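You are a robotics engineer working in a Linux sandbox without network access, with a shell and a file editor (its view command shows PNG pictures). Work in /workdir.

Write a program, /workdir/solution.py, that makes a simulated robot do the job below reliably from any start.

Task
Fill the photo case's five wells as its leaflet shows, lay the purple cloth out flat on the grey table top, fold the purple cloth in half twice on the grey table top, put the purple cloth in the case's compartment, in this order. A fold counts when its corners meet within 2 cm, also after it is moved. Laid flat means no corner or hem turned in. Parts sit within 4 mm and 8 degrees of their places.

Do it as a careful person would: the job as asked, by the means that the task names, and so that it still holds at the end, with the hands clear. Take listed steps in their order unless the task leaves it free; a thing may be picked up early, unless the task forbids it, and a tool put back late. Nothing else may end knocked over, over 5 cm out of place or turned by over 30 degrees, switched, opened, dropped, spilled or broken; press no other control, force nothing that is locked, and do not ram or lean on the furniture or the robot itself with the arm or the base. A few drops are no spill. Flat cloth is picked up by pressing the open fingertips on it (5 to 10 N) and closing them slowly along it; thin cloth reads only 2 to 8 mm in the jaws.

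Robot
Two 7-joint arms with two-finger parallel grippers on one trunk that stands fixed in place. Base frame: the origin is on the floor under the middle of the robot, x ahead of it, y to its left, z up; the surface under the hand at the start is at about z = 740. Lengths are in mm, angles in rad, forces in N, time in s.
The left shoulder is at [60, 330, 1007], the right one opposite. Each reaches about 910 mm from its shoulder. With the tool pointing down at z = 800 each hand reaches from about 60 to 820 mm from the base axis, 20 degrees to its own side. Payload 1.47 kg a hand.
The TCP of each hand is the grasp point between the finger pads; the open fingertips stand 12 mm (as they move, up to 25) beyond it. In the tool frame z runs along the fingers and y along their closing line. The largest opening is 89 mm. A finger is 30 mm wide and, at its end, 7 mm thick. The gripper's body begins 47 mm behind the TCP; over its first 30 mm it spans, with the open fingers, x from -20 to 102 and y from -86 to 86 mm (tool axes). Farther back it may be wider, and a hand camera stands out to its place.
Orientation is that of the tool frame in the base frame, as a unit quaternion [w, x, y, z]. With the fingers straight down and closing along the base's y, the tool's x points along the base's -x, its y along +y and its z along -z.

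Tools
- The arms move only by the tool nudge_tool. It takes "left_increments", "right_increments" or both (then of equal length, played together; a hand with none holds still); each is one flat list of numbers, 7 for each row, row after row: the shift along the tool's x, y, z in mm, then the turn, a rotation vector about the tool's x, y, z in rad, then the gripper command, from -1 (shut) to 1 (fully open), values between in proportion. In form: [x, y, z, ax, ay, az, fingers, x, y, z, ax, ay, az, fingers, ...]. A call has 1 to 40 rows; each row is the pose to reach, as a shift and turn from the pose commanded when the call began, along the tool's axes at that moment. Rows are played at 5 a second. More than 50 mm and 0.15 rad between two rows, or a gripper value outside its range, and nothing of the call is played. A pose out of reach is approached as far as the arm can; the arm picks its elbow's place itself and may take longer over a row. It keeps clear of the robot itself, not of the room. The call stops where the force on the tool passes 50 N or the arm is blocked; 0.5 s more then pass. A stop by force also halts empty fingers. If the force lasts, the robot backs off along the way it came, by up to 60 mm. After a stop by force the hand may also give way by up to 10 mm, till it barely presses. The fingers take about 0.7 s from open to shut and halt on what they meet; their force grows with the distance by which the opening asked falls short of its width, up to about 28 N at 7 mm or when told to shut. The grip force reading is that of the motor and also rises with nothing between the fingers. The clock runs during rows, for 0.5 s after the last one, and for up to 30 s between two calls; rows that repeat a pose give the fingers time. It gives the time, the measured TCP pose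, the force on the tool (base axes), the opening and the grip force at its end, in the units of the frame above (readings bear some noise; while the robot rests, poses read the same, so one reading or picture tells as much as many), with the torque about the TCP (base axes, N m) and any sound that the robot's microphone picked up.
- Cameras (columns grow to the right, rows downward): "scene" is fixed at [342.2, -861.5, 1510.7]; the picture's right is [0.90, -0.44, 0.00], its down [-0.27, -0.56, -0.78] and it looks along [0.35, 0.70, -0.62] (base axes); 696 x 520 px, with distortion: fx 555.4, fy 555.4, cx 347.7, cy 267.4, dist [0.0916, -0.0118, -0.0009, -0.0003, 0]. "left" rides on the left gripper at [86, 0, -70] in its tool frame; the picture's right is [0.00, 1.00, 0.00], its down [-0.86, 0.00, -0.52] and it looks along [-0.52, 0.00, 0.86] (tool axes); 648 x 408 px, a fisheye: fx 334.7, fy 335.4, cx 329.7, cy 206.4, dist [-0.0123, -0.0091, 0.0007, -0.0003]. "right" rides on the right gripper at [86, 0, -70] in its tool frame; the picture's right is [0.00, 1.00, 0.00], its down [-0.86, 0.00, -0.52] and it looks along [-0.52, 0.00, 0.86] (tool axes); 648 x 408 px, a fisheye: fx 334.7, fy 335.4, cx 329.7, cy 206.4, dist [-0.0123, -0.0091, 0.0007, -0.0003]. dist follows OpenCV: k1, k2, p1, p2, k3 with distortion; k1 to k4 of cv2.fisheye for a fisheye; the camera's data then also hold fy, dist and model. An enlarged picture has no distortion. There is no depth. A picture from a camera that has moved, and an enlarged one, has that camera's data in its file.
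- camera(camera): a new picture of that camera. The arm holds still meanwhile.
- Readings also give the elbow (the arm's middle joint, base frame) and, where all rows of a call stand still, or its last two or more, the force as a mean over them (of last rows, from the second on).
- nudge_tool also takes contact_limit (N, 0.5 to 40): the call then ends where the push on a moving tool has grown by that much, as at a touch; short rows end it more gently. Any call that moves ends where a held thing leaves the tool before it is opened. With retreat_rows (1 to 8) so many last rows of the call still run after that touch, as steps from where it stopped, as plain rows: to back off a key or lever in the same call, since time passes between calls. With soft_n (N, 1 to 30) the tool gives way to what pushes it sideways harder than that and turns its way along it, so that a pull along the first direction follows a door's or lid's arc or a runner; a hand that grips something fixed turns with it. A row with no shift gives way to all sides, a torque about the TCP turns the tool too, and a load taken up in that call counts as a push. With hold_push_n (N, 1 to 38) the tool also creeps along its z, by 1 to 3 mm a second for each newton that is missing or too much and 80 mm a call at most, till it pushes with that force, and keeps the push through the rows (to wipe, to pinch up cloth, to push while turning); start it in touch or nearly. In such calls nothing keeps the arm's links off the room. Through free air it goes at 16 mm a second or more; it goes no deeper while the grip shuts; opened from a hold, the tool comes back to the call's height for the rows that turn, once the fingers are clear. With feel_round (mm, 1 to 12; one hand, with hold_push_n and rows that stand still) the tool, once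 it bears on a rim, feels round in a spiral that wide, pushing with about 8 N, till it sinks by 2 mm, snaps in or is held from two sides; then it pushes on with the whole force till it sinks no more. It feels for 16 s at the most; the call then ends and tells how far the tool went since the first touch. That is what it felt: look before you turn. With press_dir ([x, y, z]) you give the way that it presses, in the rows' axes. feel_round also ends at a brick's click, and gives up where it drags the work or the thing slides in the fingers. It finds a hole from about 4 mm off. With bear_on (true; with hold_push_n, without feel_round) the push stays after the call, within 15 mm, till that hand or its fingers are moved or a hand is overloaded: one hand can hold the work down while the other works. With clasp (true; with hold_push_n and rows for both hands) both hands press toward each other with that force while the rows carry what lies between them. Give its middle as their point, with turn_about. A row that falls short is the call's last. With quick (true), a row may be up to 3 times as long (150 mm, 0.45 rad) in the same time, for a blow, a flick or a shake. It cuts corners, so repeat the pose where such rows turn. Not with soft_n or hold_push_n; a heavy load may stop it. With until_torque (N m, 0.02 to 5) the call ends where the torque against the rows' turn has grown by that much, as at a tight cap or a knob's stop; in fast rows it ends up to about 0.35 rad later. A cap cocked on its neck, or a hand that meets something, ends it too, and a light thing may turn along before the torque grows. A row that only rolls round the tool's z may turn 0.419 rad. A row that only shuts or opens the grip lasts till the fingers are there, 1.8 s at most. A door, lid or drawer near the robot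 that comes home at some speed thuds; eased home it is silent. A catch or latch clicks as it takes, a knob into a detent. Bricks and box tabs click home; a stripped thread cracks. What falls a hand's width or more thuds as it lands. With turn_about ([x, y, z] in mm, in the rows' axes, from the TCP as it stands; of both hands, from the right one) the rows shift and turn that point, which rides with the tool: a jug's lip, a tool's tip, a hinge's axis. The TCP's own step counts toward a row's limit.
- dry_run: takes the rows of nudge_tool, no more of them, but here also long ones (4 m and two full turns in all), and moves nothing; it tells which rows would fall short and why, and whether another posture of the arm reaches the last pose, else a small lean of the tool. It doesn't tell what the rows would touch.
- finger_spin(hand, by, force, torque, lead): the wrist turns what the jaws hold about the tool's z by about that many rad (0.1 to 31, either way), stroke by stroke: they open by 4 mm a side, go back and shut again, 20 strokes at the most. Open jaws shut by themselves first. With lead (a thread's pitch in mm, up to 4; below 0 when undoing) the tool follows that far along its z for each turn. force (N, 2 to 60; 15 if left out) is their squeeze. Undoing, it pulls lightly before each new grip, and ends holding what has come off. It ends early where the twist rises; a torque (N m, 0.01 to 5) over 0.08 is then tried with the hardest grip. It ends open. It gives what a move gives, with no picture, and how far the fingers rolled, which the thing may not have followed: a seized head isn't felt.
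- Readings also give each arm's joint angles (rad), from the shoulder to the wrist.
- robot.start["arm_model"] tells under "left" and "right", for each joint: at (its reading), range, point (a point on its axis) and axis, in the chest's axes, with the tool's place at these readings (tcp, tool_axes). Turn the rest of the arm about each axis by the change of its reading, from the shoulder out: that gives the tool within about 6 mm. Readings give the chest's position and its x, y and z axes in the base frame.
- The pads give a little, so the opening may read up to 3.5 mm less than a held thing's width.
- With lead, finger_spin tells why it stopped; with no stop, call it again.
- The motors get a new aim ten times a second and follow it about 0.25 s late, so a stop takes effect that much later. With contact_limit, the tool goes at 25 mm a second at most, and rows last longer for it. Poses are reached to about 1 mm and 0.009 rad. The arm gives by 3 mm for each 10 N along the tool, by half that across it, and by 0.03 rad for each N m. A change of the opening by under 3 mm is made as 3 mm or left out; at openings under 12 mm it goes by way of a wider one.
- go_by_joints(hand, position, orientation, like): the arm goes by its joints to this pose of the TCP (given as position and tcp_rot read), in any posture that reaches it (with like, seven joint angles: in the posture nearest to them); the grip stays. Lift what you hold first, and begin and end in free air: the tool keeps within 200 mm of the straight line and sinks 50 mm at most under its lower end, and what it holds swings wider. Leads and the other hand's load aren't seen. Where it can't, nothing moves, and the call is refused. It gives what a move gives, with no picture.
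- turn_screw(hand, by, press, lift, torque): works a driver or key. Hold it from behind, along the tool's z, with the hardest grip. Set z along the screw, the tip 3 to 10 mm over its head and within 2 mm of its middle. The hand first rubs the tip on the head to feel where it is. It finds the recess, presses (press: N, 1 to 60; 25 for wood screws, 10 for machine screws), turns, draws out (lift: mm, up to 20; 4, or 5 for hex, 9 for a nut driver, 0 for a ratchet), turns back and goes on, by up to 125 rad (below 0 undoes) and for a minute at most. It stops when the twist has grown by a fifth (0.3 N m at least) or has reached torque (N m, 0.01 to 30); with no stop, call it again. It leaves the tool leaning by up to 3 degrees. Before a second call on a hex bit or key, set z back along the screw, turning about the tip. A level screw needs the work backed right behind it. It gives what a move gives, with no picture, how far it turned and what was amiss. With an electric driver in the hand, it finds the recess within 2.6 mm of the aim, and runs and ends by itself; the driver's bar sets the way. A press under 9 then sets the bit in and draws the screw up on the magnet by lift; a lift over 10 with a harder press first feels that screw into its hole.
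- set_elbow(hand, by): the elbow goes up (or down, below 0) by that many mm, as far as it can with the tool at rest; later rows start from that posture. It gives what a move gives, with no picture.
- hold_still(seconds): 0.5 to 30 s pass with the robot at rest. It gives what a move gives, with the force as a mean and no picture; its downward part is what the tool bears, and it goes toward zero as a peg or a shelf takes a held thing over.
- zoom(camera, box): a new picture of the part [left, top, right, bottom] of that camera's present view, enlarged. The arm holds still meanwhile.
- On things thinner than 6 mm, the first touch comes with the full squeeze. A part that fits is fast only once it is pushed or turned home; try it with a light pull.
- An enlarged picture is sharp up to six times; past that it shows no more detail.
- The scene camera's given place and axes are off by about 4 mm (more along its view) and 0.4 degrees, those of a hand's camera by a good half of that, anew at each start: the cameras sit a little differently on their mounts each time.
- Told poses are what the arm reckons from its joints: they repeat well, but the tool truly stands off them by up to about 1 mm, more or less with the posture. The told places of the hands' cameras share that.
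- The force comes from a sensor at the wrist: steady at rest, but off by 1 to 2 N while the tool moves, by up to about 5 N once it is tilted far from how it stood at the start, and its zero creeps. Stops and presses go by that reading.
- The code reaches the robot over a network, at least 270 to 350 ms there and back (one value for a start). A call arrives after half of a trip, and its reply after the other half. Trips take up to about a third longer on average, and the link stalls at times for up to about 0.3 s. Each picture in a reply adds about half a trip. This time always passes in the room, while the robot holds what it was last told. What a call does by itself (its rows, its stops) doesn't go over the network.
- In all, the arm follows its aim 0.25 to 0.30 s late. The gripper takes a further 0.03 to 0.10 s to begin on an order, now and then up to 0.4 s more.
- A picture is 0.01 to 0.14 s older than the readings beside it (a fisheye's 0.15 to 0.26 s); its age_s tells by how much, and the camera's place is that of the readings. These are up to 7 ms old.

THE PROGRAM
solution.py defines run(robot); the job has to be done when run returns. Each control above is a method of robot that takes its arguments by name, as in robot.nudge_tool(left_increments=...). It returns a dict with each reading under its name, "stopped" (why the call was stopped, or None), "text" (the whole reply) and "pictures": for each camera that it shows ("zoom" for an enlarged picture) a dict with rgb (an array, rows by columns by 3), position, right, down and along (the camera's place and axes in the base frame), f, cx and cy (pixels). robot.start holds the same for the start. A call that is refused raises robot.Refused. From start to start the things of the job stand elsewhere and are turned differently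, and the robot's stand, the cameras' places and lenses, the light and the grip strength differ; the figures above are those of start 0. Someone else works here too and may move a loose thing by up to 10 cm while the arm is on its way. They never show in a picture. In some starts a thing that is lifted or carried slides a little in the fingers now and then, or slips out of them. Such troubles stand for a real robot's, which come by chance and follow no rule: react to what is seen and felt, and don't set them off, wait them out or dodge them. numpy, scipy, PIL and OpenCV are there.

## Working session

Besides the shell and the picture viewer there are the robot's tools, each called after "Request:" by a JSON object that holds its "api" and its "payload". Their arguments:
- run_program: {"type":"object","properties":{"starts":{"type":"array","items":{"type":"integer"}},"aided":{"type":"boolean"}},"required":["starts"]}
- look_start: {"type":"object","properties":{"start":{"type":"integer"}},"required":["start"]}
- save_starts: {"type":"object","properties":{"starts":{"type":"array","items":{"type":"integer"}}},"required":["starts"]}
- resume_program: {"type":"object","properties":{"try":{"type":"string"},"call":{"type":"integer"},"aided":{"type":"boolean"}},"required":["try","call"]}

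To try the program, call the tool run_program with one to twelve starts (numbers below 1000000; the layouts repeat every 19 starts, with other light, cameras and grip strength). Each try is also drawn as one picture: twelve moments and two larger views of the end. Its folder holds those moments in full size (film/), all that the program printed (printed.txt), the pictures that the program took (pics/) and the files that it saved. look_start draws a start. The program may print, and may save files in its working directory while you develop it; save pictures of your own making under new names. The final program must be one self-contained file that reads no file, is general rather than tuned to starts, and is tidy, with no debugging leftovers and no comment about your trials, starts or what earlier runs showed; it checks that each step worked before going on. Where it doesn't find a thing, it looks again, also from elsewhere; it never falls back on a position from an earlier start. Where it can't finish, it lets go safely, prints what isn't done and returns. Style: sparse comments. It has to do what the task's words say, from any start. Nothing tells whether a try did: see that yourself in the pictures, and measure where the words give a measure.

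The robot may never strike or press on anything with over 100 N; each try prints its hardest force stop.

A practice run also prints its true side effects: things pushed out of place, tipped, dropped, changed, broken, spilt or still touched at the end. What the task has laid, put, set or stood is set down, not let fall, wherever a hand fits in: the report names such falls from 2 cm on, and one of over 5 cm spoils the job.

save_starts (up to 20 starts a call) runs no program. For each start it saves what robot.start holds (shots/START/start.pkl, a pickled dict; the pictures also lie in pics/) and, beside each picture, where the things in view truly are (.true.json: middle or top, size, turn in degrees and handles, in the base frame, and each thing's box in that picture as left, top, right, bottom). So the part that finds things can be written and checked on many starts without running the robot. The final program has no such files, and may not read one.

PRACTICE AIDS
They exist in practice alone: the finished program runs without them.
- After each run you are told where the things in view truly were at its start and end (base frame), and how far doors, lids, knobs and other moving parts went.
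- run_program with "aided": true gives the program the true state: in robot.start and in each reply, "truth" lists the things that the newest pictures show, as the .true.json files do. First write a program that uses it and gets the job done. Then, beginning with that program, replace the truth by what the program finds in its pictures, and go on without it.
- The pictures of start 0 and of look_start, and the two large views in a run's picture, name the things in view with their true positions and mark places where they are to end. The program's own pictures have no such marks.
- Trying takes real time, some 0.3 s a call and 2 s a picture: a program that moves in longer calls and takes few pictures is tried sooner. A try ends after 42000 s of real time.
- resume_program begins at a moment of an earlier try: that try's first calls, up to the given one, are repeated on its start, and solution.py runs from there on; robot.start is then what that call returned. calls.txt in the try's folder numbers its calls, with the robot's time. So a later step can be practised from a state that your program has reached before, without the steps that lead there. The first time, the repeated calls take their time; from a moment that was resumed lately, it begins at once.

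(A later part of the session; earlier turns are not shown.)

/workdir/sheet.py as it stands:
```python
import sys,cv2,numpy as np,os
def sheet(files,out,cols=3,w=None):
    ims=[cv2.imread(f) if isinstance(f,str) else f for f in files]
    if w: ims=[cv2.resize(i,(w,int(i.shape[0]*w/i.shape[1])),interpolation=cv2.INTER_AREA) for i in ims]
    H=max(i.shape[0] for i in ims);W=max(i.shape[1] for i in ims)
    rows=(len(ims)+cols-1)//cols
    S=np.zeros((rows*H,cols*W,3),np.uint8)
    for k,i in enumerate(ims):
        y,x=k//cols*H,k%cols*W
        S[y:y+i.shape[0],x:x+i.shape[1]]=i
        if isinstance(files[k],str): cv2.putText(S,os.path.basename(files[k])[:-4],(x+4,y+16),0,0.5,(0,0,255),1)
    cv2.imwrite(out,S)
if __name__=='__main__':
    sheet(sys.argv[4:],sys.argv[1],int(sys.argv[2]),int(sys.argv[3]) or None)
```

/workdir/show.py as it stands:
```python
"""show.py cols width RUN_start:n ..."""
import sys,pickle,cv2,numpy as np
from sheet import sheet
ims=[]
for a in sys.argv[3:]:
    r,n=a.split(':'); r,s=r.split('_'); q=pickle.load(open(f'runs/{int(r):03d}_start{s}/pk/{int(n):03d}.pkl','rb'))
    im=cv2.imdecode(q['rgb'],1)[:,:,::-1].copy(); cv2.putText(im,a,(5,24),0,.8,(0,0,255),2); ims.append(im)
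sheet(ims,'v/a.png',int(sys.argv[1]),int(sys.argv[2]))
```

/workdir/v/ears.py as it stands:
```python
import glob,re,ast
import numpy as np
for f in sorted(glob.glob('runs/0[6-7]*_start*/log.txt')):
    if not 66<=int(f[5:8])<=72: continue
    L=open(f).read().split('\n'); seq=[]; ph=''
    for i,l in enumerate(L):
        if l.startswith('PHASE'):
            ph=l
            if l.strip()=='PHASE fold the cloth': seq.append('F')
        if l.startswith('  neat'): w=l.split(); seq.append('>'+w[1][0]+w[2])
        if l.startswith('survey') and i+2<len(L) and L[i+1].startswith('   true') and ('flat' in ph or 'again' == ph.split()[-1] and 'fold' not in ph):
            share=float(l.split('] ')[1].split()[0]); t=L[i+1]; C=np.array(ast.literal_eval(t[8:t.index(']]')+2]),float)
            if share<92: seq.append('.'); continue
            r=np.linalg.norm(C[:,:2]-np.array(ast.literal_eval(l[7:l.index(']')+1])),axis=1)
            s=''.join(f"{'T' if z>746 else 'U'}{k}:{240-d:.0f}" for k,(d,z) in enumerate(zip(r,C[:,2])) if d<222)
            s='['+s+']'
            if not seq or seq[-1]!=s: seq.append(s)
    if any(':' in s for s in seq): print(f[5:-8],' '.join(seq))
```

Request:
{"api": "run_program", "payload": {"starts": [184,186,187,215,217,220,380,382,389,396,397,398], "aided": true}}

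```text
start 184: the program ran to its end; ended at 807 s after 268 calls; force stops 0; side effects: none; picture: runs/079_start184/film.png
truly, at the start (base frame, mm): orange photo case middle [437.0, -180.0, 753.0], turned -95.0 degrees; puck light middle [522.0, -393.0, 765.0], turned -111.0 degrees; macro lens middle [273.0, -375.0, 768.0], turned -90.0 degrees; ball head middle [337.0, -375.0, 777.0], turned -90.0 degrees; putty pot middle [448.0, -403.0, 767.0], turned -139.0 degrees; lens spray middle [362.0, -307.0, 762.0], turned -140.0 degrees; purple cloth middle [389.0, 92.0, 757.0], its own corners [[389.0, 211.0, 741.0], [443.0, 95.0, 741.0], [311.0, -6.0, 789.0], [334.0, 15.0, 753.0]], 22% lying open; grey table top top [599.0, -10.0, 740.0], turned 90.0 degrees; case's compartment top [493.0, -184.0, 745.0], turned -95.0 degrees; narrow plywood board middle [405.0, -375.0, 744.0], turned -90.0 degrees; cross coupler middle [545.0, -535.0, 753.0], turned -45.0 degrees
truly, at the end (base frame, mm): orange photo case middle [437.0, -180.0, 753.0], turned -95.0 degrees; puck light middle [522.0, -393.0, 765.0], turned -111.0 degrees; macro lens middle [273.0, -375.0, 768.0], turned -90.0 degrees; ball head middle [337.0, -375.0, 777.0], turned -90.0 degrees; putty pot middle [448.0, -403.0, 767.0], turned -139.0 degrees; lens spray middle [362.0, -307.0, 762.0], turned -140.0 degrees; purple cloth middle [486.0, 273.0, 741.0], its own corners [[337.0, 455.0, 753.0], [304.0, 121.0, 750.0], [636.0, 91.0, 741.0], [667.0, 422.0, 752.0]], 98% lying open; grey table top top [599.0, -10.0, 740.0], turned 90.0 degrees; case's compartment top [493.0, -184.0, 745.0], turned -95.0 degrees; narrow plywood board middle [405.0, -375.0, 744.0], turned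 -90.0 degrees; cross coupler middle [545.0, -535.0, 753.0], turned -45.0 degrees; teal gear motor middle [545.0, -636.0, 758.0], turned -90.0 degrees; nylon spacer middle [640.0, -530.0, 758.0], turned -90.0 degrees; nylon spacer middle [640.0, -560.0, 758.0], turned -90.0 degrees; brass thumb nut middle [640.0, -590.0, 754.0], turned -90.0 degrees; pin rack middle [640.0, -575.0, 747.0], turned -90.0 degrees
Stopped: experiment over. Not done: fill the wells, lay the cloth flat, fold the cloth, fold the cloth again, put the cloth in the compartment.

start 186: the program ran to its end; ended at 295 s after 89 calls; force stops 0; side effects: none; picture: runs/079_start186/film.png
truly, at the start (base frame, mm): orange photo case middle [464.0, -128.0, 753.0], turned 73.0 degrees; puck light middle [508.0, -393.0, 765.0], turned 83.0 degrees; macro lens middle [275.0, -355.0, 768.0], turned -94.0 degrees; ball head middle [339.0, -359.0, 777.0], turned -94.0 degrees; putty pot middle [435.0, -331.0, 767.0], turned 94.0 degrees; lens spray middle [400.0, -385.0, 780.0], turned -83.0 degrees; purple cloth middle [334.0, 171.0, 757.0], its own corners [[360.0, 288.0, 741.0], [392.0, 157.0, 740.0], [214.0, 107.0, 767.0], [235.0, 119.0, 741.0]], 27% lying open; grey table top top [599.0, -10.0, 740.0], turned 90.0 degrees; case's compartment top [411.0, -112.0, 745.0], turned 73.0 degrees; narrow plywood board middle [406.0, -364.0, 744.0], turned -94.0 degrees
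truly, at the end (base frame, mm): orange photo case middle [467.0, -130.0, 753.0], turned 73.0 degrees; puck light middle [508.0, -393.0, 765.0], turned 83.0 degrees; macro lens middle [275.0, -355.0, 768.0], turned -94.0 degrees; ball head middle [339.0, -359.0, 777.0], turned -94.0 degrees; putty pot middle [435.0, -331.0, 767.0], turned 94.0 degrees; lens spray middle [400.0, -385.0, 780.0], turned -83.0 degrees; purple cloth middle [418.0, 201.0, 741.0], its own corners [[293.0, 406.0, 748.0], [212.0, 78.0, 744.0], [541.0, -8.0, 741.0], [612.0, 318.0, 759.0]], 98% lying open; grey table top top [599.0, -10.0, 740.0], turned 90.0 degrees; case's compartment top [414.0, -113.0, 745.0], turned 73.0 degrees; narrow plywood board middle [406.0, -364.0, 744.0], turned -94.0 degrees; cross coupler middle [545.0, -535.0, 753.0], turned -45.0 degrees; teal gear motor middle [545.0, -636.0, 758.0], turned -90.0 degrees; nylon spacer middle [640.0, -530.0, 758.0], turned -90.0 degrees; nylon spacer middle [640.0, -560.0, 758.0], turned -90.0 degrees; brass thumb nut middle [640.0, -590.0, 754.0], turned -90.0 degrees; pin rack middle [640.0, -575.0, 747.0], turned -90.0 degrees
Stopped: experiment over. Not done: fill the wells, lay the cloth flat, fold the cloth, fold the cloth again, put the cloth in the compartment.

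start 187: the program ran to its end; ended at 368 s after 113 calls; force stops 0; side effects: none; picture: runs/079_start187/film.png
truly, at the start (base frame, mm): orange photo case middle [555.0, -127.0, 753.0], turned -6.0 degrees; puck light middle [572.0, -394.0, 765.0], turned -95.0 degrees; macro lens middle [323.0, -372.0, 768.0], turned -95.0 degrees; ball head middle [379.0, -342.0, 777.0], turned -60.0 degrees; putty pot middle [498.0, -388.0, 767.0], turned -95.0 degrees; lens spray middle [432.0, -392.0, 780.0], turned -73.0 degrees; purple cloth middle [402.0, 188.0, 758.0], its own corners [[429.0, 295.0, 741.0], [469.0, 169.0, 742.0], [283.0, 91.0, 741.0], [383.0, 119.0, 768.0]], 21% lying open; grey table top top [649.0, -10.0, 740.0], turned 90.0 degrees; case's compartment top [561.0, -72.0, 745.0], turned -6.0 degrees; narrow plywood board middle [455.0, -384.0, 744.0], turned -95.0 degrees
truly, at the end (base frame, mm): orange photo case middle [555.0, -127.0, 753.0], turned -6.0 degrees; puck light middle [572.0, -394.0, 765.0], turned -95.0 degrees; macro lens middle [323.0, -372.0, 768.0], turned -95.0 degrees; ball head middle [379.0, -342.0, 777.0], turned -60.0 degrees; putty pot middle [498.0, -388.0, 767.0], turned -95.0 degrees; lens spray middle [432.0, -392.0, 780.0], turned -73.0 degrees; purple cloth middle [419.0, 253.0, 741.0], its own corners [[254.0, 424.0, 743.0], [591.0, 425.0, 741.0], [588.0, 81.0, 745.0], [247.0, 82.0, 739.0]], 98% lying open; grey table top top [649.0, -10.0, 740.0], turned 90.0 degrees; case's compartment top [561.0, -72.0, 745.0], turned -6.0 degrees; narrow plywood board middle [455.0, -384.0, 744.0], turned -95.0 degrees; cross coupler middle [595.0, -535.0, 753.0], turned -45.0 degrees;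 teal gear motor middle [595.0, -636.0, 758.0], turned -90.0 degrees; nylon spacer middle [690.0, -530.0, 758.0], turned -90.0 degrees; nylon spacer middle [690.0, -560.0, 758.0], turned -90.0 degrees
Stopped: experiment over. Not done: fill the wells, lay the cloth flat, fold the cloth, fold the cloth again, put the cloth in the compartment.

start 215: the program ran to its end; ended at 176 s after 54 calls; force stops 0; side effects: none; picture: runs/079_start215/film.png
truly, at the start (base frame, mm): orange photo case middle [514.0, -195.0, 753.0], turned -104.0 degrees; puck light middle [578.0, -427.0, 765.0], turned -96.0 degrees; macro lens middle [331.0, -426.0, 768.0], turned -14.0 degrees; ball head middle [394.0, -436.0, 777.0], turned -147.0 degrees; putty pot middle [505.0, -419.0, 767.0], turned -96.0 degrees; lens spray middle [450.0, -428.0, 780.0], turned 75.0 degrees; purple cloth middle [400.0, 36.0, 761.0], its own corners [[368.0, 158.0, 741.0], [453.0, 47.0, 741.0], [312.0, -51.0, 745.0], [341.0, -30.0, 741.0]], 25% lying open; grey table top top [649.0, -60.0, 740.0], turned 90.0 degrees; case's compartment top [569.0, -209.0, 745.0], turned -104.0 degrees; narrow plywood board middle [461.0, -414.0, 744.0], turned -96.0 degrees
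truly, at the end (base frame, mm): orange photo case middle [514.0, -195.0, 753.0], turned -104.0 degrees; puck light middle [578.0, -427.0, 765.0], turned -96.0 degrees; macro lens middle [331.0, -426.0, 768.0], turned -14.0 degrees; ball head middle [394.0, -436.0, 777.0], turned -147.0 degrees; putty pot middle [505.0, -419.0, 767.0], turned -96.0 degrees; lens spray middle [450.0, -428.0, 780.0], turned 75.0 degrees; purple cloth middle [508.0, 125.0, 741.0], its own corners [[685.0, 287.0, 741.0], [668.0, -43.0, 750.0], [327.0, -35.0, 741.0], [345.0, 301.0, 741.0]], 99% lying open; grey table top top [649.0, -60.0, 740.0], turned 90.0 degrees; case's compartment top [569.0, -209.0, 745.0], turned -104.0 degrees; narrow plywood board middle [461.0, -414.0, 744.0], turned -96.0 degrees; cross coupler middle [595.0, -585.0, 753.0], turned -45.0 degrees; teal gear motor middle [595.0, -686.0, 758.0], turned -90.0 degrees; nylon spacer middle [690.0, -580.0, 758.0], turned -90.0 degrees
Stopped: experiment over. Not done: fill the wells, lay the cloth flat, fold the cloth, fold the cloth again, put the cloth in the compartment.

start 217: the program ran to its end; ended at 340 s after 97 calls; force stops 0; side effects: none; picture: runs/079_start217/film.png
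truly, at the start (base frame, mm): orange photo case middle [563.0, -163.0, 753.0], turned 89.0 degrees; puck light middle [625.0, -403.0, 765.0], turned -148.0 degrees; macro lens middle [373.0, -375.0, 768.0], turned -90.0 degrees; ball head middle [455.0, -292.0, 766.0], turned -69.0 degrees; putty pot middle [549.0, -375.0, 767.0], turned -90.0 degrees; lens spray middle [597.0, -299.0, 762.0], turned -177.0 degrees; purple cloth middle [420.0, 127.0, 758.0], its own corners [[447.0, 248.0, 741.0], [481.0, 125.0, 741.0], [297.0, 87.0, 760.0], [389.0, 33.0, 790.0]], 24% lying open; grey table top top [699.0, -10.0, 740.0], turned 90.0 degrees; case's compartment top [507.0, -162.0, 745.0], turned 89.0 degrees; narrow plywood board middle [505.0, -375.0, 744.0], turned -90.0 degrees
truly, at the end (base frame, mm): orange photo case middle [563.0, -163.0, 753.0], turned 89.0 degrees; puck light middle [625.0, -403.0, 765.0], turned -148.0 degrees; macro lens middle [373.0, -375.0, 768.0], turned -90.0 degrees; ball head middle [455.0, -292.0, 766.0], turned -70.0 degrees; putty pot middle [549.0, -375.0, 767.0], turned -90.0 degrees; lens spray middle [597.0, -299.0, 762.0], turned -177.0 degrees; purple cloth middle [490.0, 217.0, 741.0], its own corners [[659.0, 388.0, 741.0], [659.0, 50.0, 741.0], [318.0, 47.0, 741.0], [321.0, 387.0, 741.0]], 98% lying open; grey table top top [699.0, -10.0, 740.0], turned 90.0 degrees; case's compartment top [507.0, -162.0, 745.0], turned 89.0 degrees; narrow plywood board middle [505.0, -375.0, 744.0], turned -90.0 degrees; cross coupler middle [645.0, -535.0, 753.0], turned -45.0 degrees; teal gear motor middle [645.0, -636.0, 758.0], turned -90.0 degrees
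Stopped: experiment over. Not done: fill the wells, lay the cloth flat, fold the cloth, fold the cloth again, put the cloth in the compartment.

start 220: the program ran to its end; ended at 282 s after 90 calls; force stops 0; side effects: none; picture: runs/079_start220/film.png
truly, at the start (base frame, mm): orange photo case middle [492.0, -174.0, 753.0], turned -68.0 degrees; puck light middle [579.0, -443.0, 765.0], turned -8.0 degrees; macro lens middle [327.0, -437.0, 768.0], turned -85.0 degrees; ball head middle [391.0, -431.0, 777.0], turned -85.0 degrees; putty pot middle [503.0, -420.0, 767.0], turned -85.0 degrees; lens spray middle [449.0, -354.0, 751.0], turned -175.0 degrees; purple cloth middle [435.0, 158.0, 758.0], its own corners [[469.0, 264.0, 741.0], [489.0, 133.0, 741.0], [365.0, 131.0, 757.0], [344.0, 148.0, 741.0]], 25% lying open; grey table top top [649.0, -60.0, 740.0], turned 90.0 degrees; case's compartment top [544.0, -153.0, 745.0], turned -68.0 degrees; narrow plywood board middle [459.0, -425.0, 744.0], turned -85.0 degrees; cross coupler middle [595.0, -585.0, 753.0], turned -45.0 degrees; nylon spacer middle [690.0, -580.0, 758.0], turned -90.0 degrees; nylon spacer middle [690.0, -610.0, 758.0], turned -90.0 degrees; roller post middle [765.0, -558.0, 760.0], turned -90.0 degrees; pin rack middle [690.0, -625.0, 747.0], turned -90.0 degrees; brass thumb nut middle [690.0, -640.0, 754.0], turned -90.0 degrees
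truly, at the end (base frame, mm): orange photo case middle [492.0, -174.0, 753.0], turned -68.0 degrees; puck light middle [579.0, -443.0, 765.0], turned -8.0 degrees; macro lens middle [327.0, -437.0, 768.0], turned -85.0 degrees; ball head middle [391.0, -431.0, 777.0], turned -85.0 degrees; putty pot middle [503.0, -420.0, 767.0], turned -85.0 degrees; lens spray middle [449.0, -354.0, 751.0], turned -175.0 degrees; purple cloth middle [508.0, 210.0, 741.0], its own corners [[663.0, 23.0, 741.0], [324.0, 56.0, 741.0], [355.0, 392.0, 751.0], [693.0, 361.0, 741.0]], 99% lying open; grey table top top [649.0, -60.0, 740.0], turned 90.0 degrees; case's compartment top [544.0, -153.0, 745.0], turned -68.0 degrees; narrow plywood board middle [459.0, -425.0, 744.0], turned -85.0 degrees; cross coupler middle [595.0, -585.0, 753.0], turned -45.0 degrees; teal gear motor middle [595.0, -686.0, 758.0], turned -90.0 degrees; nylon spacer middle [690.0, -580.0, 758.0], turned -90.0 degrees
Stopped: experiment over. Not done: fill the wells, lay the cloth flat, fold the cloth, fold the cloth again, put the cloth in the compartment.

start 380: the program ran to its end; ended at 256 s after 81 calls; force stops 0; side effects: none; picture: runs/079_start380/film.png
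truly, at the start (base frame, mm): orange photo case middle [561.0, -133.0, 753.0], turned -84.0 degrees; puck light middle [625.0, -392.0, 765.0], turned -102.0 degrees; macro lens middle [380.0, -341.0, 768.0], turned -102.0 degrees; ball head middle [435.0, -373.0, 777.0], turned 132.0 degrees; putty pot middle [562.0, -387.0, 767.0], turned -48.0 degrees; lens spray middle [497.0, -365.0, 780.0], turned -102.0 degrees; purple cloth middle [423.0, 136.0, 759.0], its own corners [[456.0, 253.0, 741.0], [487.0, 131.0, 741.0], [344.0, 104.0, 741.0], [334.0, 107.0, 741.0]], 25% lying open; grey table top top [699.0, -10.0, 740.0], turned 90.0 degrees; case's compartment top [617.0, -127.0, 745.0], turned -84.0 degrees; narrow plywood board middle [510.0, -368.0, 744.0], turned -102.0 degrees
truly, at the end (base frame, mm): orange photo case middle [561.0, -133.0, 753.0], turned -84.0 degrees; puck light middle [625.0, -392.0, 765.0], turned -102.0 degrees; macro lens middle [380.0, -341.0, 768.0], turned -102.0 degrees; ball head middle [435.0, -373.0, 777.0], turned 132.0 degrees; putty pot middle [562.0, -387.0, 767.0], turned -48.0 degrees; lens spray middle [497.0, -365.0, 780.0], turned -102.0 degrees; purple cloth middle [524.0, 171.0, 741.0], its own corners [[699.0, 14.0, 745.0], [362.0, -6.0, 741.0], [345.0, 337.0, 741.0], [688.0, 348.0, 741.0]], 99% lying open; grey table top top [699.0, -10.0, 740.0], turned 90.0 degrees; case's compartment top [617.0, -127.0, 745.0], turned -84.0 degrees; narrow plywood board middle [510.0, -368.0, 744.0], turned -102.0 degrees; cross coupler middle [645.0, -535.0, 753.0], turned -45.0 degrees; teal gear motor middle [645.0, -636.0, 758.0], turned -90.0 degrees
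Stopped: experiment over. Not done: fill the wells, lay the cloth flat, fold the cloth, fold the cloth again, put the cloth in the compartment.

start 382: the program ran to its end; ended at 166 s after 50 calls; force stops 0; side effects: none; picture: runs/079_start382/film.png
truly, at the start (base frame, mm): orange photo case middle [480.0, -259.0, 753.0], turned -80.0 degrees; puck light middle [572.0, -470.0, 765.0], turned -87.0 degrees; macro lens middle [322.0, -484.0, 768.0], turned -87.0 degrees; ball head middle [386.0, -481.0, 777.0], turned -87.0 degrees; putty pot middle [462.0, -485.0, 767.0], turned -143.0 degrees; lens spray middle [414.0, -410.0, 762.0], turned -175.0 degrees; purple cloth middle [369.0, -31.0, 757.0], its own corners [[383.0, 95.0, 741.0], [422.0, -29.0, 741.0], [264.0, -122.0, 757.0], [232.0, -77.0, 723.0]], 29% lying open; grey table top top [648.0, -110.0, 740.0], turned 90.0 degrees; case's compartment top [535.0, -250.0, 745.0], turned -80.0 degrees; narrow plywood board middle [454.0, -477.0, 744.0], turned -87.0 degrees; cross coupler middle [595.0, -635.0, 753.0], turned -45.0 degrees; nylon spacer middle [690.0, -630.0, 758.0], turned -90.0 degrees; nylon spacer middle [690.0, -660.0, 758.0], turned -90.0 degrees; teal gear motor middle [595.0, -736.0, 758.0], turned -90.0 degrees; pin rack middle [690.0, -675.0, 747.0], turned -90.0 degrees; roller post middle [765.0, -608.0, 760.0], turned -90.0 degrees
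truly, at the end (base frame, mm): orange photo case middle [480.0, -259.0, 753.0], turned -80.0 degrees; puck light middle [572.0, -470.0, 765.0], turned -87.0 degrees; macro lens middle [322.0, -484.0, 768.0], turned -87.0 degrees; ball head middle [386.0, -481.0, 777.0], turned -87.0 degrees; putty pot middle [462.0, -485.0, 767.0], turned -143.0 degrees; lens spray middle [414.0, -410.0, 762.0], turned -175.0 degrees; purple cloth middle [449.0, 170.0, 741.0], its own corners [[593.0, 337.0, 741.0], [616.0, 4.0, 741.0], [274.0, -1.0, 741.0], [284.0, 340.0, 741.0]], 97% lying open; grey table top top [648.0, -110.0, 740.0], turned 90.0 degrees; case's compartment top [535.0, -250.0, 745.0], turned -80.0 degrees; narrow plywood board middle [454.0, -477.0, 744.0], turned -87.0 degrees; cross coupler middle [595.0, -635.0, 753.0], turned -45.0 degrees
Stopped: experiment over. Not done: fill the wells, lay the cloth flat, fold the cloth, fold the cloth again, put the cloth in the compartment.

start 389: the program ran to its end; ended at 198 s after 55 calls; force stops 0; side effects: none; picture: runs/079_start389/film.png
truly, at the start (base frame, mm): orange photo case middle [425.0, -301.0, 753.0], turned -75.0 degrees; puck light middle [523.0, -525.0, 765.0], turned -90.0 degrees; macro lens middle [279.0, -502.0, 768.0], turned -112.0 degrees; ball head middle [337.0, -525.0, 777.0], turned -90.0 degrees; putty pot middle [449.0, -525.0, 767.0], turned -90.0 degrees; lens spray middle [352.0, -456.0, 751.0], turned 137.0 degrees; purple cloth middle [388.0, 1.0, 760.0], its own corners [[395.0, 116.0, 741.0], [452.0, -10.0, 741.0], [312.0, -42.0, 741.0], [317.0, -38.0, 741.0]], 23% lying open; grey table top top [599.0, -160.0, 740.0], turned 90.0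 degrees; case's compartment top [479.0, -286.0, 745.0], turned -75.0 degrees; narrow plywood board middle [405.0, -525.0, 744.0], turned -90.0 degrees; cross coupler middle [545.0, -685.0, 753.0], turned -45.0 degrees; teal gear motor middle [545.0, -786.0, 758.0], turned -90.0 degrees
truly, at the end (base frame, mm): orange photo case middle [425.0, -301.0, 753.0], turned -75.0 degrees; puck light middle [523.0, -525.0, 765.0], turned -90.0 degrees; macro lens middle [279.0, -502.0, 768.0], turned -112.0 degrees; ball head middle [337.0, -525.0, 777.0], turned -90.0 degrees; putty pot middle [449.0, -525.0, 767.0], turned -90.0 degrees; lens spray middle [352.0, -456.0, 751.0], turned 137.0 degrees; purple cloth middle [489.0, 83.0, 741.0], its own corners [[668.0, 252.0, 741.0], [651.0, -88.0, 741.0], [317.0, -83.0, 746.0], [332.0, 248.0, 751.0]], 98% lying open; grey table top top [599.0, -160.0, 740.0], turned 90.0 degrees; case's compartment top [479.0, -286.0, 745.0], turned -75.0 degrees; narrow plywood board middle [405.0, -525.0, 744.0], turned -90.0 degrees; cross coupler middle [545.0, -685.0, 753.0], turned -45.0 degrees
Stopped: experiment over. Not done: fill the wells, lay the cloth flat, fold the cloth, fold the cloth again, put the cloth in the compartment.

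start 396: the program ran to its end; ended at 238 s after 72 calls; force stops 0; side effects: none; picture: runs/079_start396/film.png
truly, at the start (base frame, mm): orange photo case middle [555.0, -127.0, 753.0], turned -6.0 degrees; puck light middle [572.0, -394.0, 765.0], turned -95.0 degrees; macro lens middle [323.0, -372.0, 768.0], turned -95.0 degrees; ball head middle [379.0, -342.0, 777.0], turned -60.0 degrees; putty pot middle [498.0, -388.0, 767.0], turned -95.0 degrees; lens spray middle [432.0, -392.0, 780.0], turned -73.0 degrees; purple cloth middle [402.0, 188.0, 758.0], its own corners [[429.0, 295.0, 741.0], [469.0, 169.0, 742.0], [283.0, 91.0, 741.0], [383.0, 119.0, 768.0]], 21% lying open; grey table top top [649.0, -10.0, 740.0], turned 90.0 degrees; case's compartment top [561.0, -72.0, 745.0], turned -6.0 degrees; narrow plywood board middle [455.0, -384.0, 744.0], turned -95.0 degrees; photo kit leaflet middle [850.0, -112.0, 873.0], turned -101.0 degrees; cross coupler middle [595.0, -535.0, 753.0], turned -45.0 degrees
truly, at the end (base frame, mm): orange photo case middle [555.0, -127.0, 753.0], turned -6.0 degrees; puck light middle [572.0, -394.0, 765.0], turned -95.0 degrees; macro lens middle [323.0, -372.0, 768.0], turned -95.0 degrees; ball head middle [379.0, -342.0, 777.0], turned -60.0 degrees; putty pot middle [498.0, -388.0, 767.0], turned -95.0 degrees; lens spray middle [432.0, -392.0, 780.0], turned -73.0 degrees; purple cloth middle [468.0, 252.0, 741.0], its own corners [[300.0, 422.0, 741.0], [641.0, 420.0, 741.0], [626.0, 88.0, 762.0], [300.0, 89.0, 753.0]], 98% lying open; grey table top top [649.0, -10.0, 740.0], turned 90.0 degrees; case's compartment top [561.0, -72.0, 745.0], turned -6.0 degrees; narrow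 plywood board middle [455.0, -384.0, 744.0], turned -95.0 degrees; cross coupler middle [595.0, -535.0, 753.0], turned -45.0 degrees; teal gear motor middle [595.0, -636.0, 758.0], turned -90.0 degrees; nylon spacer middle [690.0, -530.0, 758.0], turned -90.0 degrees; nylon spacer middle [690.0, -560.0, 758.0], turned -90.0 degrees
Stopped: experiment over. Not done: fill the wells, lay the cloth flat, fold the cloth, fold the cloth again, put the cloth in the compartment.

start 397: the program ran to its end; ended at 182 s after 54 calls; force stops 0; side effects: none; picture: runs/079_start397/film.png
truly, at the start (base frame, mm): orange photo case middle [557.0, -100.0, 753.0], turned -78.0 degrees; puck light middle [578.0, -294.0, 765.0], turned 83.0 degrees; macro lens middle [323.0, -325.0, 768.0], turned -90.0 degrees; ball head middle [387.0, -325.0, 777.0], turned -90.0 degrees; putty pot middle [442.0, -264.0, 756.0], turned -174.0 degrees; lens spray middle [472.0, -341.0, 780.0], turned -49.0 degrees; purple cloth middle [453.0, 97.0, 759.0], its own corners [[447.0, 213.0, 741.0], [514.0, 94.0, 742.0], [367.0, -1.0, 741.0], [404.0, 4.0, 796.0]], 22% lying open; grey table top top [648.0, 40.0, 740.0], turned 90.0 degrees; case's compartment top [612.0, -88.0, 745.0], turned -78.0 degrees; narrow plywood board middle [455.0, -325.0, 744.0], turned -90.0 degrees
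truly, at the end (base frame, mm): orange photo case middle [557.0, -100.0, 753.0], turned -78.0 degrees; puck light middle [578.0, -294.0, 765.0], turned 83.0 degrees; macro lens middle [323.0, -325.0, 768.0], turned -90.0 degrees; ball head middle [387.0, -325.0, 777.0], turned -90.0 degrees; putty pot middle [442.0, -264.0, 756.0], turned -174.0 degrees; lens spray middle [472.0, -341.0, 780.0], turned -49.0 degrees; purple cloth middle [471.0, 228.0, 741.0], its own corners [[626.0, 63.0, 751.0], [305.0, 54.0, 741.0], [295.0, 395.0, 741.0], [639.0, 399.0, 741.0]], 97% lying open; grey table top top [648.0, 40.0, 740.0], turned 90.0 degrees; case's compartment top [612.0, -88.0, 745.0], turned -78.0 degrees; narrow plywood board middle [455.0, -325.0, 744.0], turned -90.0 degrees; cross coupler middle [595.0, -485.0, 753.0], turned -45.0 degrees; teal gear motor middle [595.0, -586.0, 758.0], turned -90.0 degrees; nylon spacer middle [690.0, -480.0, 758.0], turned -90.0 degrees; nylon spacer middle [690.0, -510.0, 758.0], turned -90.0 degrees; brass thumb nut middle [690.0, -540.0, 754.0], turned -90.0 degrees; pin rack middle [690.0, -525.0, 747.0], turned -90.0 degrees
Stopped: experiment over. Not done: fill the wells, lay the cloth flat, fold the cloth, fold the cloth again, put the cloth in the compartment.

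start 398: the program ran to its end; ended at 370 s after 119 calls; force stops 0; side effects: none; picture: runs/079_start398/film.png
truly, at the start (base frame, mm): orange photo case middle [560.0, -205.0, 753.0], turned -80.0 degrees; puck light middle [673.0, -425.0, 765.0], turned -90.0 degrees; macro lens middle [423.0, -425.0, 768.0], turned -90.0 degrees; ball head middle [503.0, -445.0, 777.0], turned -176.0 degrees; putty pot middle [599.0, -436.0, 767.0], turned -134.0 degrees; lens spray middle [525.0, -399.0, 780.0], turned -179.0 degrees; purple cloth middle [487.0, 62.0, 758.0], its own corners [[499.0, 198.0, 741.0], [534.0, 68.0, 741.0], [380.0, 5.0, 761.0], [390.0, 9.0, 741.0]], 23% lying open; grey table top top [749.0, -60.0, 740.0], turned 90.0 degrees; case's compartment top [616.0, -196.0, 745.0], turned -80.0 degrees; narrow plywood board middle [555.0, -425.0, 744.0], turned -90.0 degrees; cross coupler middle [695.0, -585.0, 753.0], turned -45.0 degrees; nylon spacer middle [790.0, -580.0, 758.0], turned -90.0 degrees; teal gear motor middle [695.0, -686.0, 758.0], turned -90.0 degrees; nylon spacer middle [790.0, -610.0, 758.0], turned -90.0 degrees
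truly, at the end (base frame, mm): orange photo case middle [560.0, -205.0, 753.0], turned -80.0 degrees; puck light middle [673.0, -425.0, 765.0], turned -90.0 degrees; macro lens middle [423.0, -425.0, 768.0], turned -90.0 degrees; ball head middle [503.0, -445.0, 777.0], turned -176.0 degrees; putty pot middle [599.0, -436.0, 767.0], turned -134.0 degrees; lens spray middle [525.0, -399.0, 780.0], turned -179.0 degrees; purple cloth middle [540.0, 132.0, 741.0], its own corners [[367.0, 303.0, 746.0], [708.0, 292.0, 741.0], [712.0, -34.0, 746.0], [371.0, -41.0, 741.0]], 98% lying open; grey table top top [749.0, -60.0, 740.0], turned 90.0 degrees; case's compartment top [616.0, -196.0, 745.0], turned -80.0 degrees; narrow plywood board middle [555.0, -425.0, 744.0], turned -90.0 degrees
Stopped: experiment over. Not done: fill the wells, lay the cloth flat, fold the cloth, fold the cloth again, put the cloth in the compartment.
```

```bash
cd /workdir && sed -i "s/if not 66<=int(f\[5:8\])<=72: continue/if int(f[5:8])!=79: continue/; s/        if l.startswith('  neat')/        if l.startswith('  SWEEP') and l.endswith('True'): seq.append('SW'+l.split()[-2][:4])\n        if l.startswith('  SWEEP') and l.endswith('False') and 8<float(l.split()[-2])<32: seq.append('unreach'+l.split()[-2][:4])\n        if l.startswith('  neat')/; s/if any(':' in s for s in seq): print/print/" v/ears.py && python3 v/ears.py; grep -l Traceback runs/079*/log.txt
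```

```text
079_start184 . >s345 . >s165 [U1:88U3:37] SW19.1 [U1:84U3:35] >s315 [U1:68T3:43] unreach23.7 SW10.7 SW8.78 [U1:64U3:38] >s105 [U1:61T3:41] unreach11.3 SW29.5 SW14.0 . >s345 . >s165 [U1:53] unreach27.3 SW8.4 [U1:57] >s0 . >s345 . >s105 . >s165 [T1:67] unreach29.0 SW8.59 [T1:69] >s0 [T3:21] SW8.78 SW11.3 []
079_start186 . >s345 . >s165 . >s165 . >d330 . >s165 []
079_start187 . >s0 . >s180 . >s180 . >s0 . >s0 . >s180 [U3:26] SW17.3 []
079_start215 . >s0 . >s180 . >s0 []
079_start217 . >s0 . >s90 . >s180 . >s90 . >s300 [U1:27] unreach11.3 >s90 []
079_start220 . >s0 . >s180 . >s105 [U3:41] unreach14.0 SW18.9 [U3:44] >s0 [U3:22] SW16.3 []
079_start380 . >s0 . >s105 [U1:67] >s90 [U1:50] SW22.3 [U1:45] >s0 []
079_start382 . >s0 . >s90 [] SW11.5 [U0:18]
079_start389 . >s0 . >s180 . >s270 []
079_start396 . >s0 . >s0 . >s180 . >s0 []
079_start397 . >s0 . >s105 . >s0 []
079_start398 . >s0 . >s180 . >s90 . >s0 [] SW11.5 [] >s0 [] SW13.9 [] >s0 []
```

```bash
cd /workdir && for s in 382 398 187 220; do echo == $s; grep -E "^survey|true|SWEEP.*True|oblong|\] zoom" runs/079_start$s/log.txt | cut -c1-150 | awk '/\] zoom/{print $1; next}{print}' | paste -sd'\n' | grep -B5 -A6 "SWEEP" | cut -c1-135; done
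```

```text
== 382
   true [[588, 274, 796], [602, -22, 741], [273, -29, 741], [280, 274, 778]] 0.87 801.0 d [301, 329, 305, 309, 441, 439]
[40]
survey [446.4, 169.7] 97.0 [([606.0, 5.0], 0.1), ([604.0, 336.0], 0.0), ([285.0, 341.0], 0.1), ([278.0, 4.0], 0.0)] [337, 333, 329, 340
   true [[594, 337, 741], [603, 6, 741], [273, 0, 741], [284, 342, 741]] 0.96 756.0 d [331, 330, 342, 310, 465, 463]
  oblong [329.1, 332.8, 337.1, 339.5] 7.0 5.0 -11.587599
  SWEEP [613.6, 2.7] 11.587599 True
[49]
survey [449.1, 168.5] 98.0 [([615.0, -1.0], 0.2), ([604.0, 336.0], 0.4), ([285.0, 340.0], 0.1), ([279.0, 2.0], 0.0)] [342, 336, 328, 33
   true [[593, 337, 741], [616, 4, 741], [274, -1, 741], [284, 340, 741]] 0.97 756.0 d [334, 342, 341, 309, 465, 472]
  oblong [328.4, 335.9, 338.5, 341.8] 6.0 5.0 -7.0
== 398
   true [[638, 288, 796], [645, -33, 777], [352, -12, 744], [366, 326, 741]] 0.88 796.0 d [322, 296, 338, 280, 418, 456]
[71]
survey [546.8, 145.4] 102.0 [([699.0, -36.0], 0.6), ([721.0, 305.0], 0.4), ([389.0, 325.0], 0.0), ([369.0, -18.0], 0.2)] [336, 344, 347
   true [[721, 301, 754], [712, -26, 741], [376, -11, 744], [392, 328, 741]] 0.97 757.0 d [327, 336, 339, 330, 465, 477]
  oblong [335.6, 344.2, 346.0, 347.4] 7.0 7.3938 -11.5907
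  SWEEP [734.4, 306.0] 11.5907 True
[80]
survey [550.1, 148.0] 102.6 [([700.0, -35.0], 0.3), ([733.0, 307.0], 0.0), ([392.0, 327.0], 0.0), ([371.0, -16.0], 0.1)] [332, 348, 350
   true [[734, 309, 747], [712, -26, 741], [378, -8, 744], [396, 330, 741]] 0.98 757.0 d [336, 334, 338, 339, 477, 476]
  oblong [332.4, 346.0, 347.6, 350.2] 6.3938 7.3938 -6.3968997
   true [[717, 302, 743], [696, -23, 740], [401, -12, 744], [416, 328, 741]] 0.9 757.0 d [326, 295, 340, 302, 445, 449]
   true [[390, 293, 1075], [398, -16, 1054], [336, -23, 761], [318, 276, 761]] 0.11 1082.0 d [310, 300, 300, 323, 449, 421]
--
   true [[643, 305, 783], [655, -18, 763], [345, -48, 742], [335, 293, 727]] 0.9 789.0 d [324, 312, 341, 313, 464, 448]
[95]
survey [530.2, 126.0] 101.7 [([691.0, -19.0], 2.6), ([697.0, 297.0], 0.2), ([356.0, 289.0], 0.0), ([372.0, -58.0], 0.1)] [353, 336, 337
   true [[692, 302, 755], [693, -27, 741], [378, -51, 742], [359, 291, 741]] 0.98 758.0 d [329, 316, 343, 333, 473, 461]
  oblong [335.7, 336.6, 348.5, 352.7] 6.0 3.0 -13.999998
  SWEEP [702.8, -36.5] 13.999998 True
[104]
survey [535.6, 123.1] 104.0 [([719.0, -39.0], 0.0), ([699.0, 299.0], 0.3), ([357.0, 287.0], 0.0), ([375.0, -60.0], 0.1)] [352, 347, 341
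   true [[696, 304, 753], [721, -35, 741], [381, -53, 742], [360, 289, 741]] 0.99 753.0 d [340, 340, 343, 337, 476, 485]
  oblong [340.9, 344.3, 347.4, 352.1] 2.0 3.0 -7.1937995
   true [[701, 287, 750], [703, -25, 741], [394, -40, 758], [363, 268, 741]] 0.94 758.0 d [312, 310, 310, 339, 449, 449]
   true [[370, 304, 762], [389, 281, 1067], [391, -22, 1086], [411, -26, 757]] 0.11 1086.0 d [306, 304, 330, 333, 460, 437]
== 187
   true [[324, 423, 772], [626, 433, 741], [628, 90, 746], [312, 119, 760]] 0.89 792.0 d [304, 343, 318, 304, 452, 444]
[103]
survey [428.1, 259.4] 99.8 [([594.0, 95.0], 0.5), ([594.0, 434.0], 0.0), ([264.0, 419.0], 0.8), ([256.0, 114.0], 1.5)] [339, 340, 344, 
   true [[259, 425, 743], [595, 432, 741], [595, 87, 745], [273, 112, 740]] 0.99 754.0 d [336, 345, 323, 313, 477, 454]
  oblong [335.5, 339.3, 339.6, 344.2] 3.0 3.0 -17.378298
  SWEEP [256.8, 88.3] 17.378298 True
[112]
survey [419.8, 254.4] 101.6 [([587.0, 90.0], 0.6), ([590.0, 428.0], 0.0), ([256.0, 420.0], 0.5), ([242.0, 83.0], 0.2)] [344, 343, 337, 
   true [[254, 424, 743], [591, 425, 741], [588, 81, 745], [247, 82, 739]] 0.98 750.0 d [337, 344, 341, 342, 479, 486]
  oblong [336.6, 342.9, 344.1, 344.2] 3.0 4.0 -5.0
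== 220
   true [[375, -124, 765], [370, -79, 1090], [682, -6, 1073], [654, 38, 765]] 0.12 1090.0 d [328, 321, 312, 323, 451, 447]
   true [[323, -34, 741], [265, 261, 799], [571, 347, 784], [621, 88, 741]] 0.86 799.0 d [306, 318, 267, 322, 457, 400]
[56]
survey [431.4, 204.8] 95.0 [([632.0, 108.0], 1.1), ([548.0, 416.0], 0.2), ([251.0, 337.0], 0.4), ([314.0, -0.0], 0.0)] [341, 332, 338, 
   true [[310, -1, 741], [239, 333, 726], [552, 404, 738], [611, 119, 741]] 0.93 758.0 d [342, 321, 291, 324, 472, 429]
  SWEEP [632.9, 85.7] 18.996897 True
[65]
survey [436.2, 204.5] 96.1 [([644.0, 114.0], 1.3), ([550.0, 416.0], 0.0), ([244.0, 332.0], 0.2), ([318.0, 0.0], 0.0)] [340, 336, 340, 3
   true [[314, -2, 741], [238, 330, 730], [549, 407, 738], [610, 113, 741]] 0.94 757.0 d [341, 320, 300, 318, 472, 431]
   true [[313, 18, 741], [247, 316, 740], [559, 393, 741], [616, 109, 741]] 0.88 765.0 d [305, 321, 290, 316, 448, 423]
   true [[318, 26, 1065], [326, 62, 756], [307, 387, 787], [320, 335, 1071]] 0.13 1094.0 d [311, 327, 289, 309, 456, 417]
   true [[318, 10, 1065], [319, 48, 758], [329, 376, 779], [320, 348, 1070]] 0.07 1094.0 d [309, 329, 292, 338, 465, 433]
   true [[600, 20, 773], [294, 50, 741], [320, 384, 751], [598, 355, 778]] 0.87 800.0 d [309, 335, 281, 335, 460, 432]
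[80]
survey [505.7, 207.5] 100.3 [([664.0, 27.0], 0.0), ([677.0, 366.0], 0.9), ([349.0, 393.0], 0.0), ([327.0, 50.0], 0.0)] [337, 340, 338, 
   true [[662, 25, 743], [322, 52, 741], [350, 388, 751], [665, 356, 741]] 0.98 762.0 d [341, 337, 317, 331, 479, 458]
  oblong [337.4, 338.0, 339.9, 345.4] 3.0 4.1969 -16.378298
  SWEEP [686.1, 364.9] 16.378298 True
[89]
survey [510.8, 210.4] 101.2 [([667.0, 25.0], 0.0), ([696.0, 364.0], 0.0), ([355.0, 397.0], 0.0), ([330.0, 55.0], 0.0)] [337, 344, 340, 
   true [[663, 23, 741], [324, 56, 741], [355, 392, 751], [693, 361, 741]] 0.99 751.0 d [341, 338, 340, 339, 481, 479]
  oblong [336.6, 340.0, 343.8, 344.2] 3.0 3.5969 -6.0
```

```bash
cd /workdir && python3 show.py 4 390 79_382:40 79_382:49 79_398:95 79_398:104 79_187:103 79_187:112 79_220:80 79_220:89; cut -c1-170 runs/079_start382/log.txt | grep -E "neat|way|span|true|  w " | tail -9
```

```text
  w [11.2, 2.0]
   true [[641, -82, 1094], [641, -76, 770], [343, -124, 757], [354, -96, 1071]] 0.12 1094.0 d [324, 302, 315, 288, 452, 416]
  span 280.1 [11.2, 2.0]
   true [[651, -85, 1091], [657, -82, 768], [340, -83, 757], [340, -95, 1071]] 0.06 1092.0 d [323, 317, 314, 312, 456, 439]
  way 3.1 [('l', [643.0, -97.0], 0), ('r', [359.0, -96.0], 180)] 90 -> [440.0, 310.0] 90 [[9, 9, 9, 9, 8], [0, 0, 0, 0, 0]]
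  w [11.2, 2.0]
   true [[588, 274, 796], [602, -22, 741], [273, -29, 741], [280, 274, 778]] 0.87 801.0 d [301, 329, 305, 309, 441, 439]
   true [[594, 337, 741], [603, 6, 741], [273, 0, 741], [284, 342, 741]] 0.96 756.0 d [331, 330, 342, 310, 465, 463]
   true [[593, 337, 741], [616, 4, 741], [274, -1, 741], [284, 340, 741]] 0.97 756.0 d [334, 342, 341, 309, 465, 472]
```

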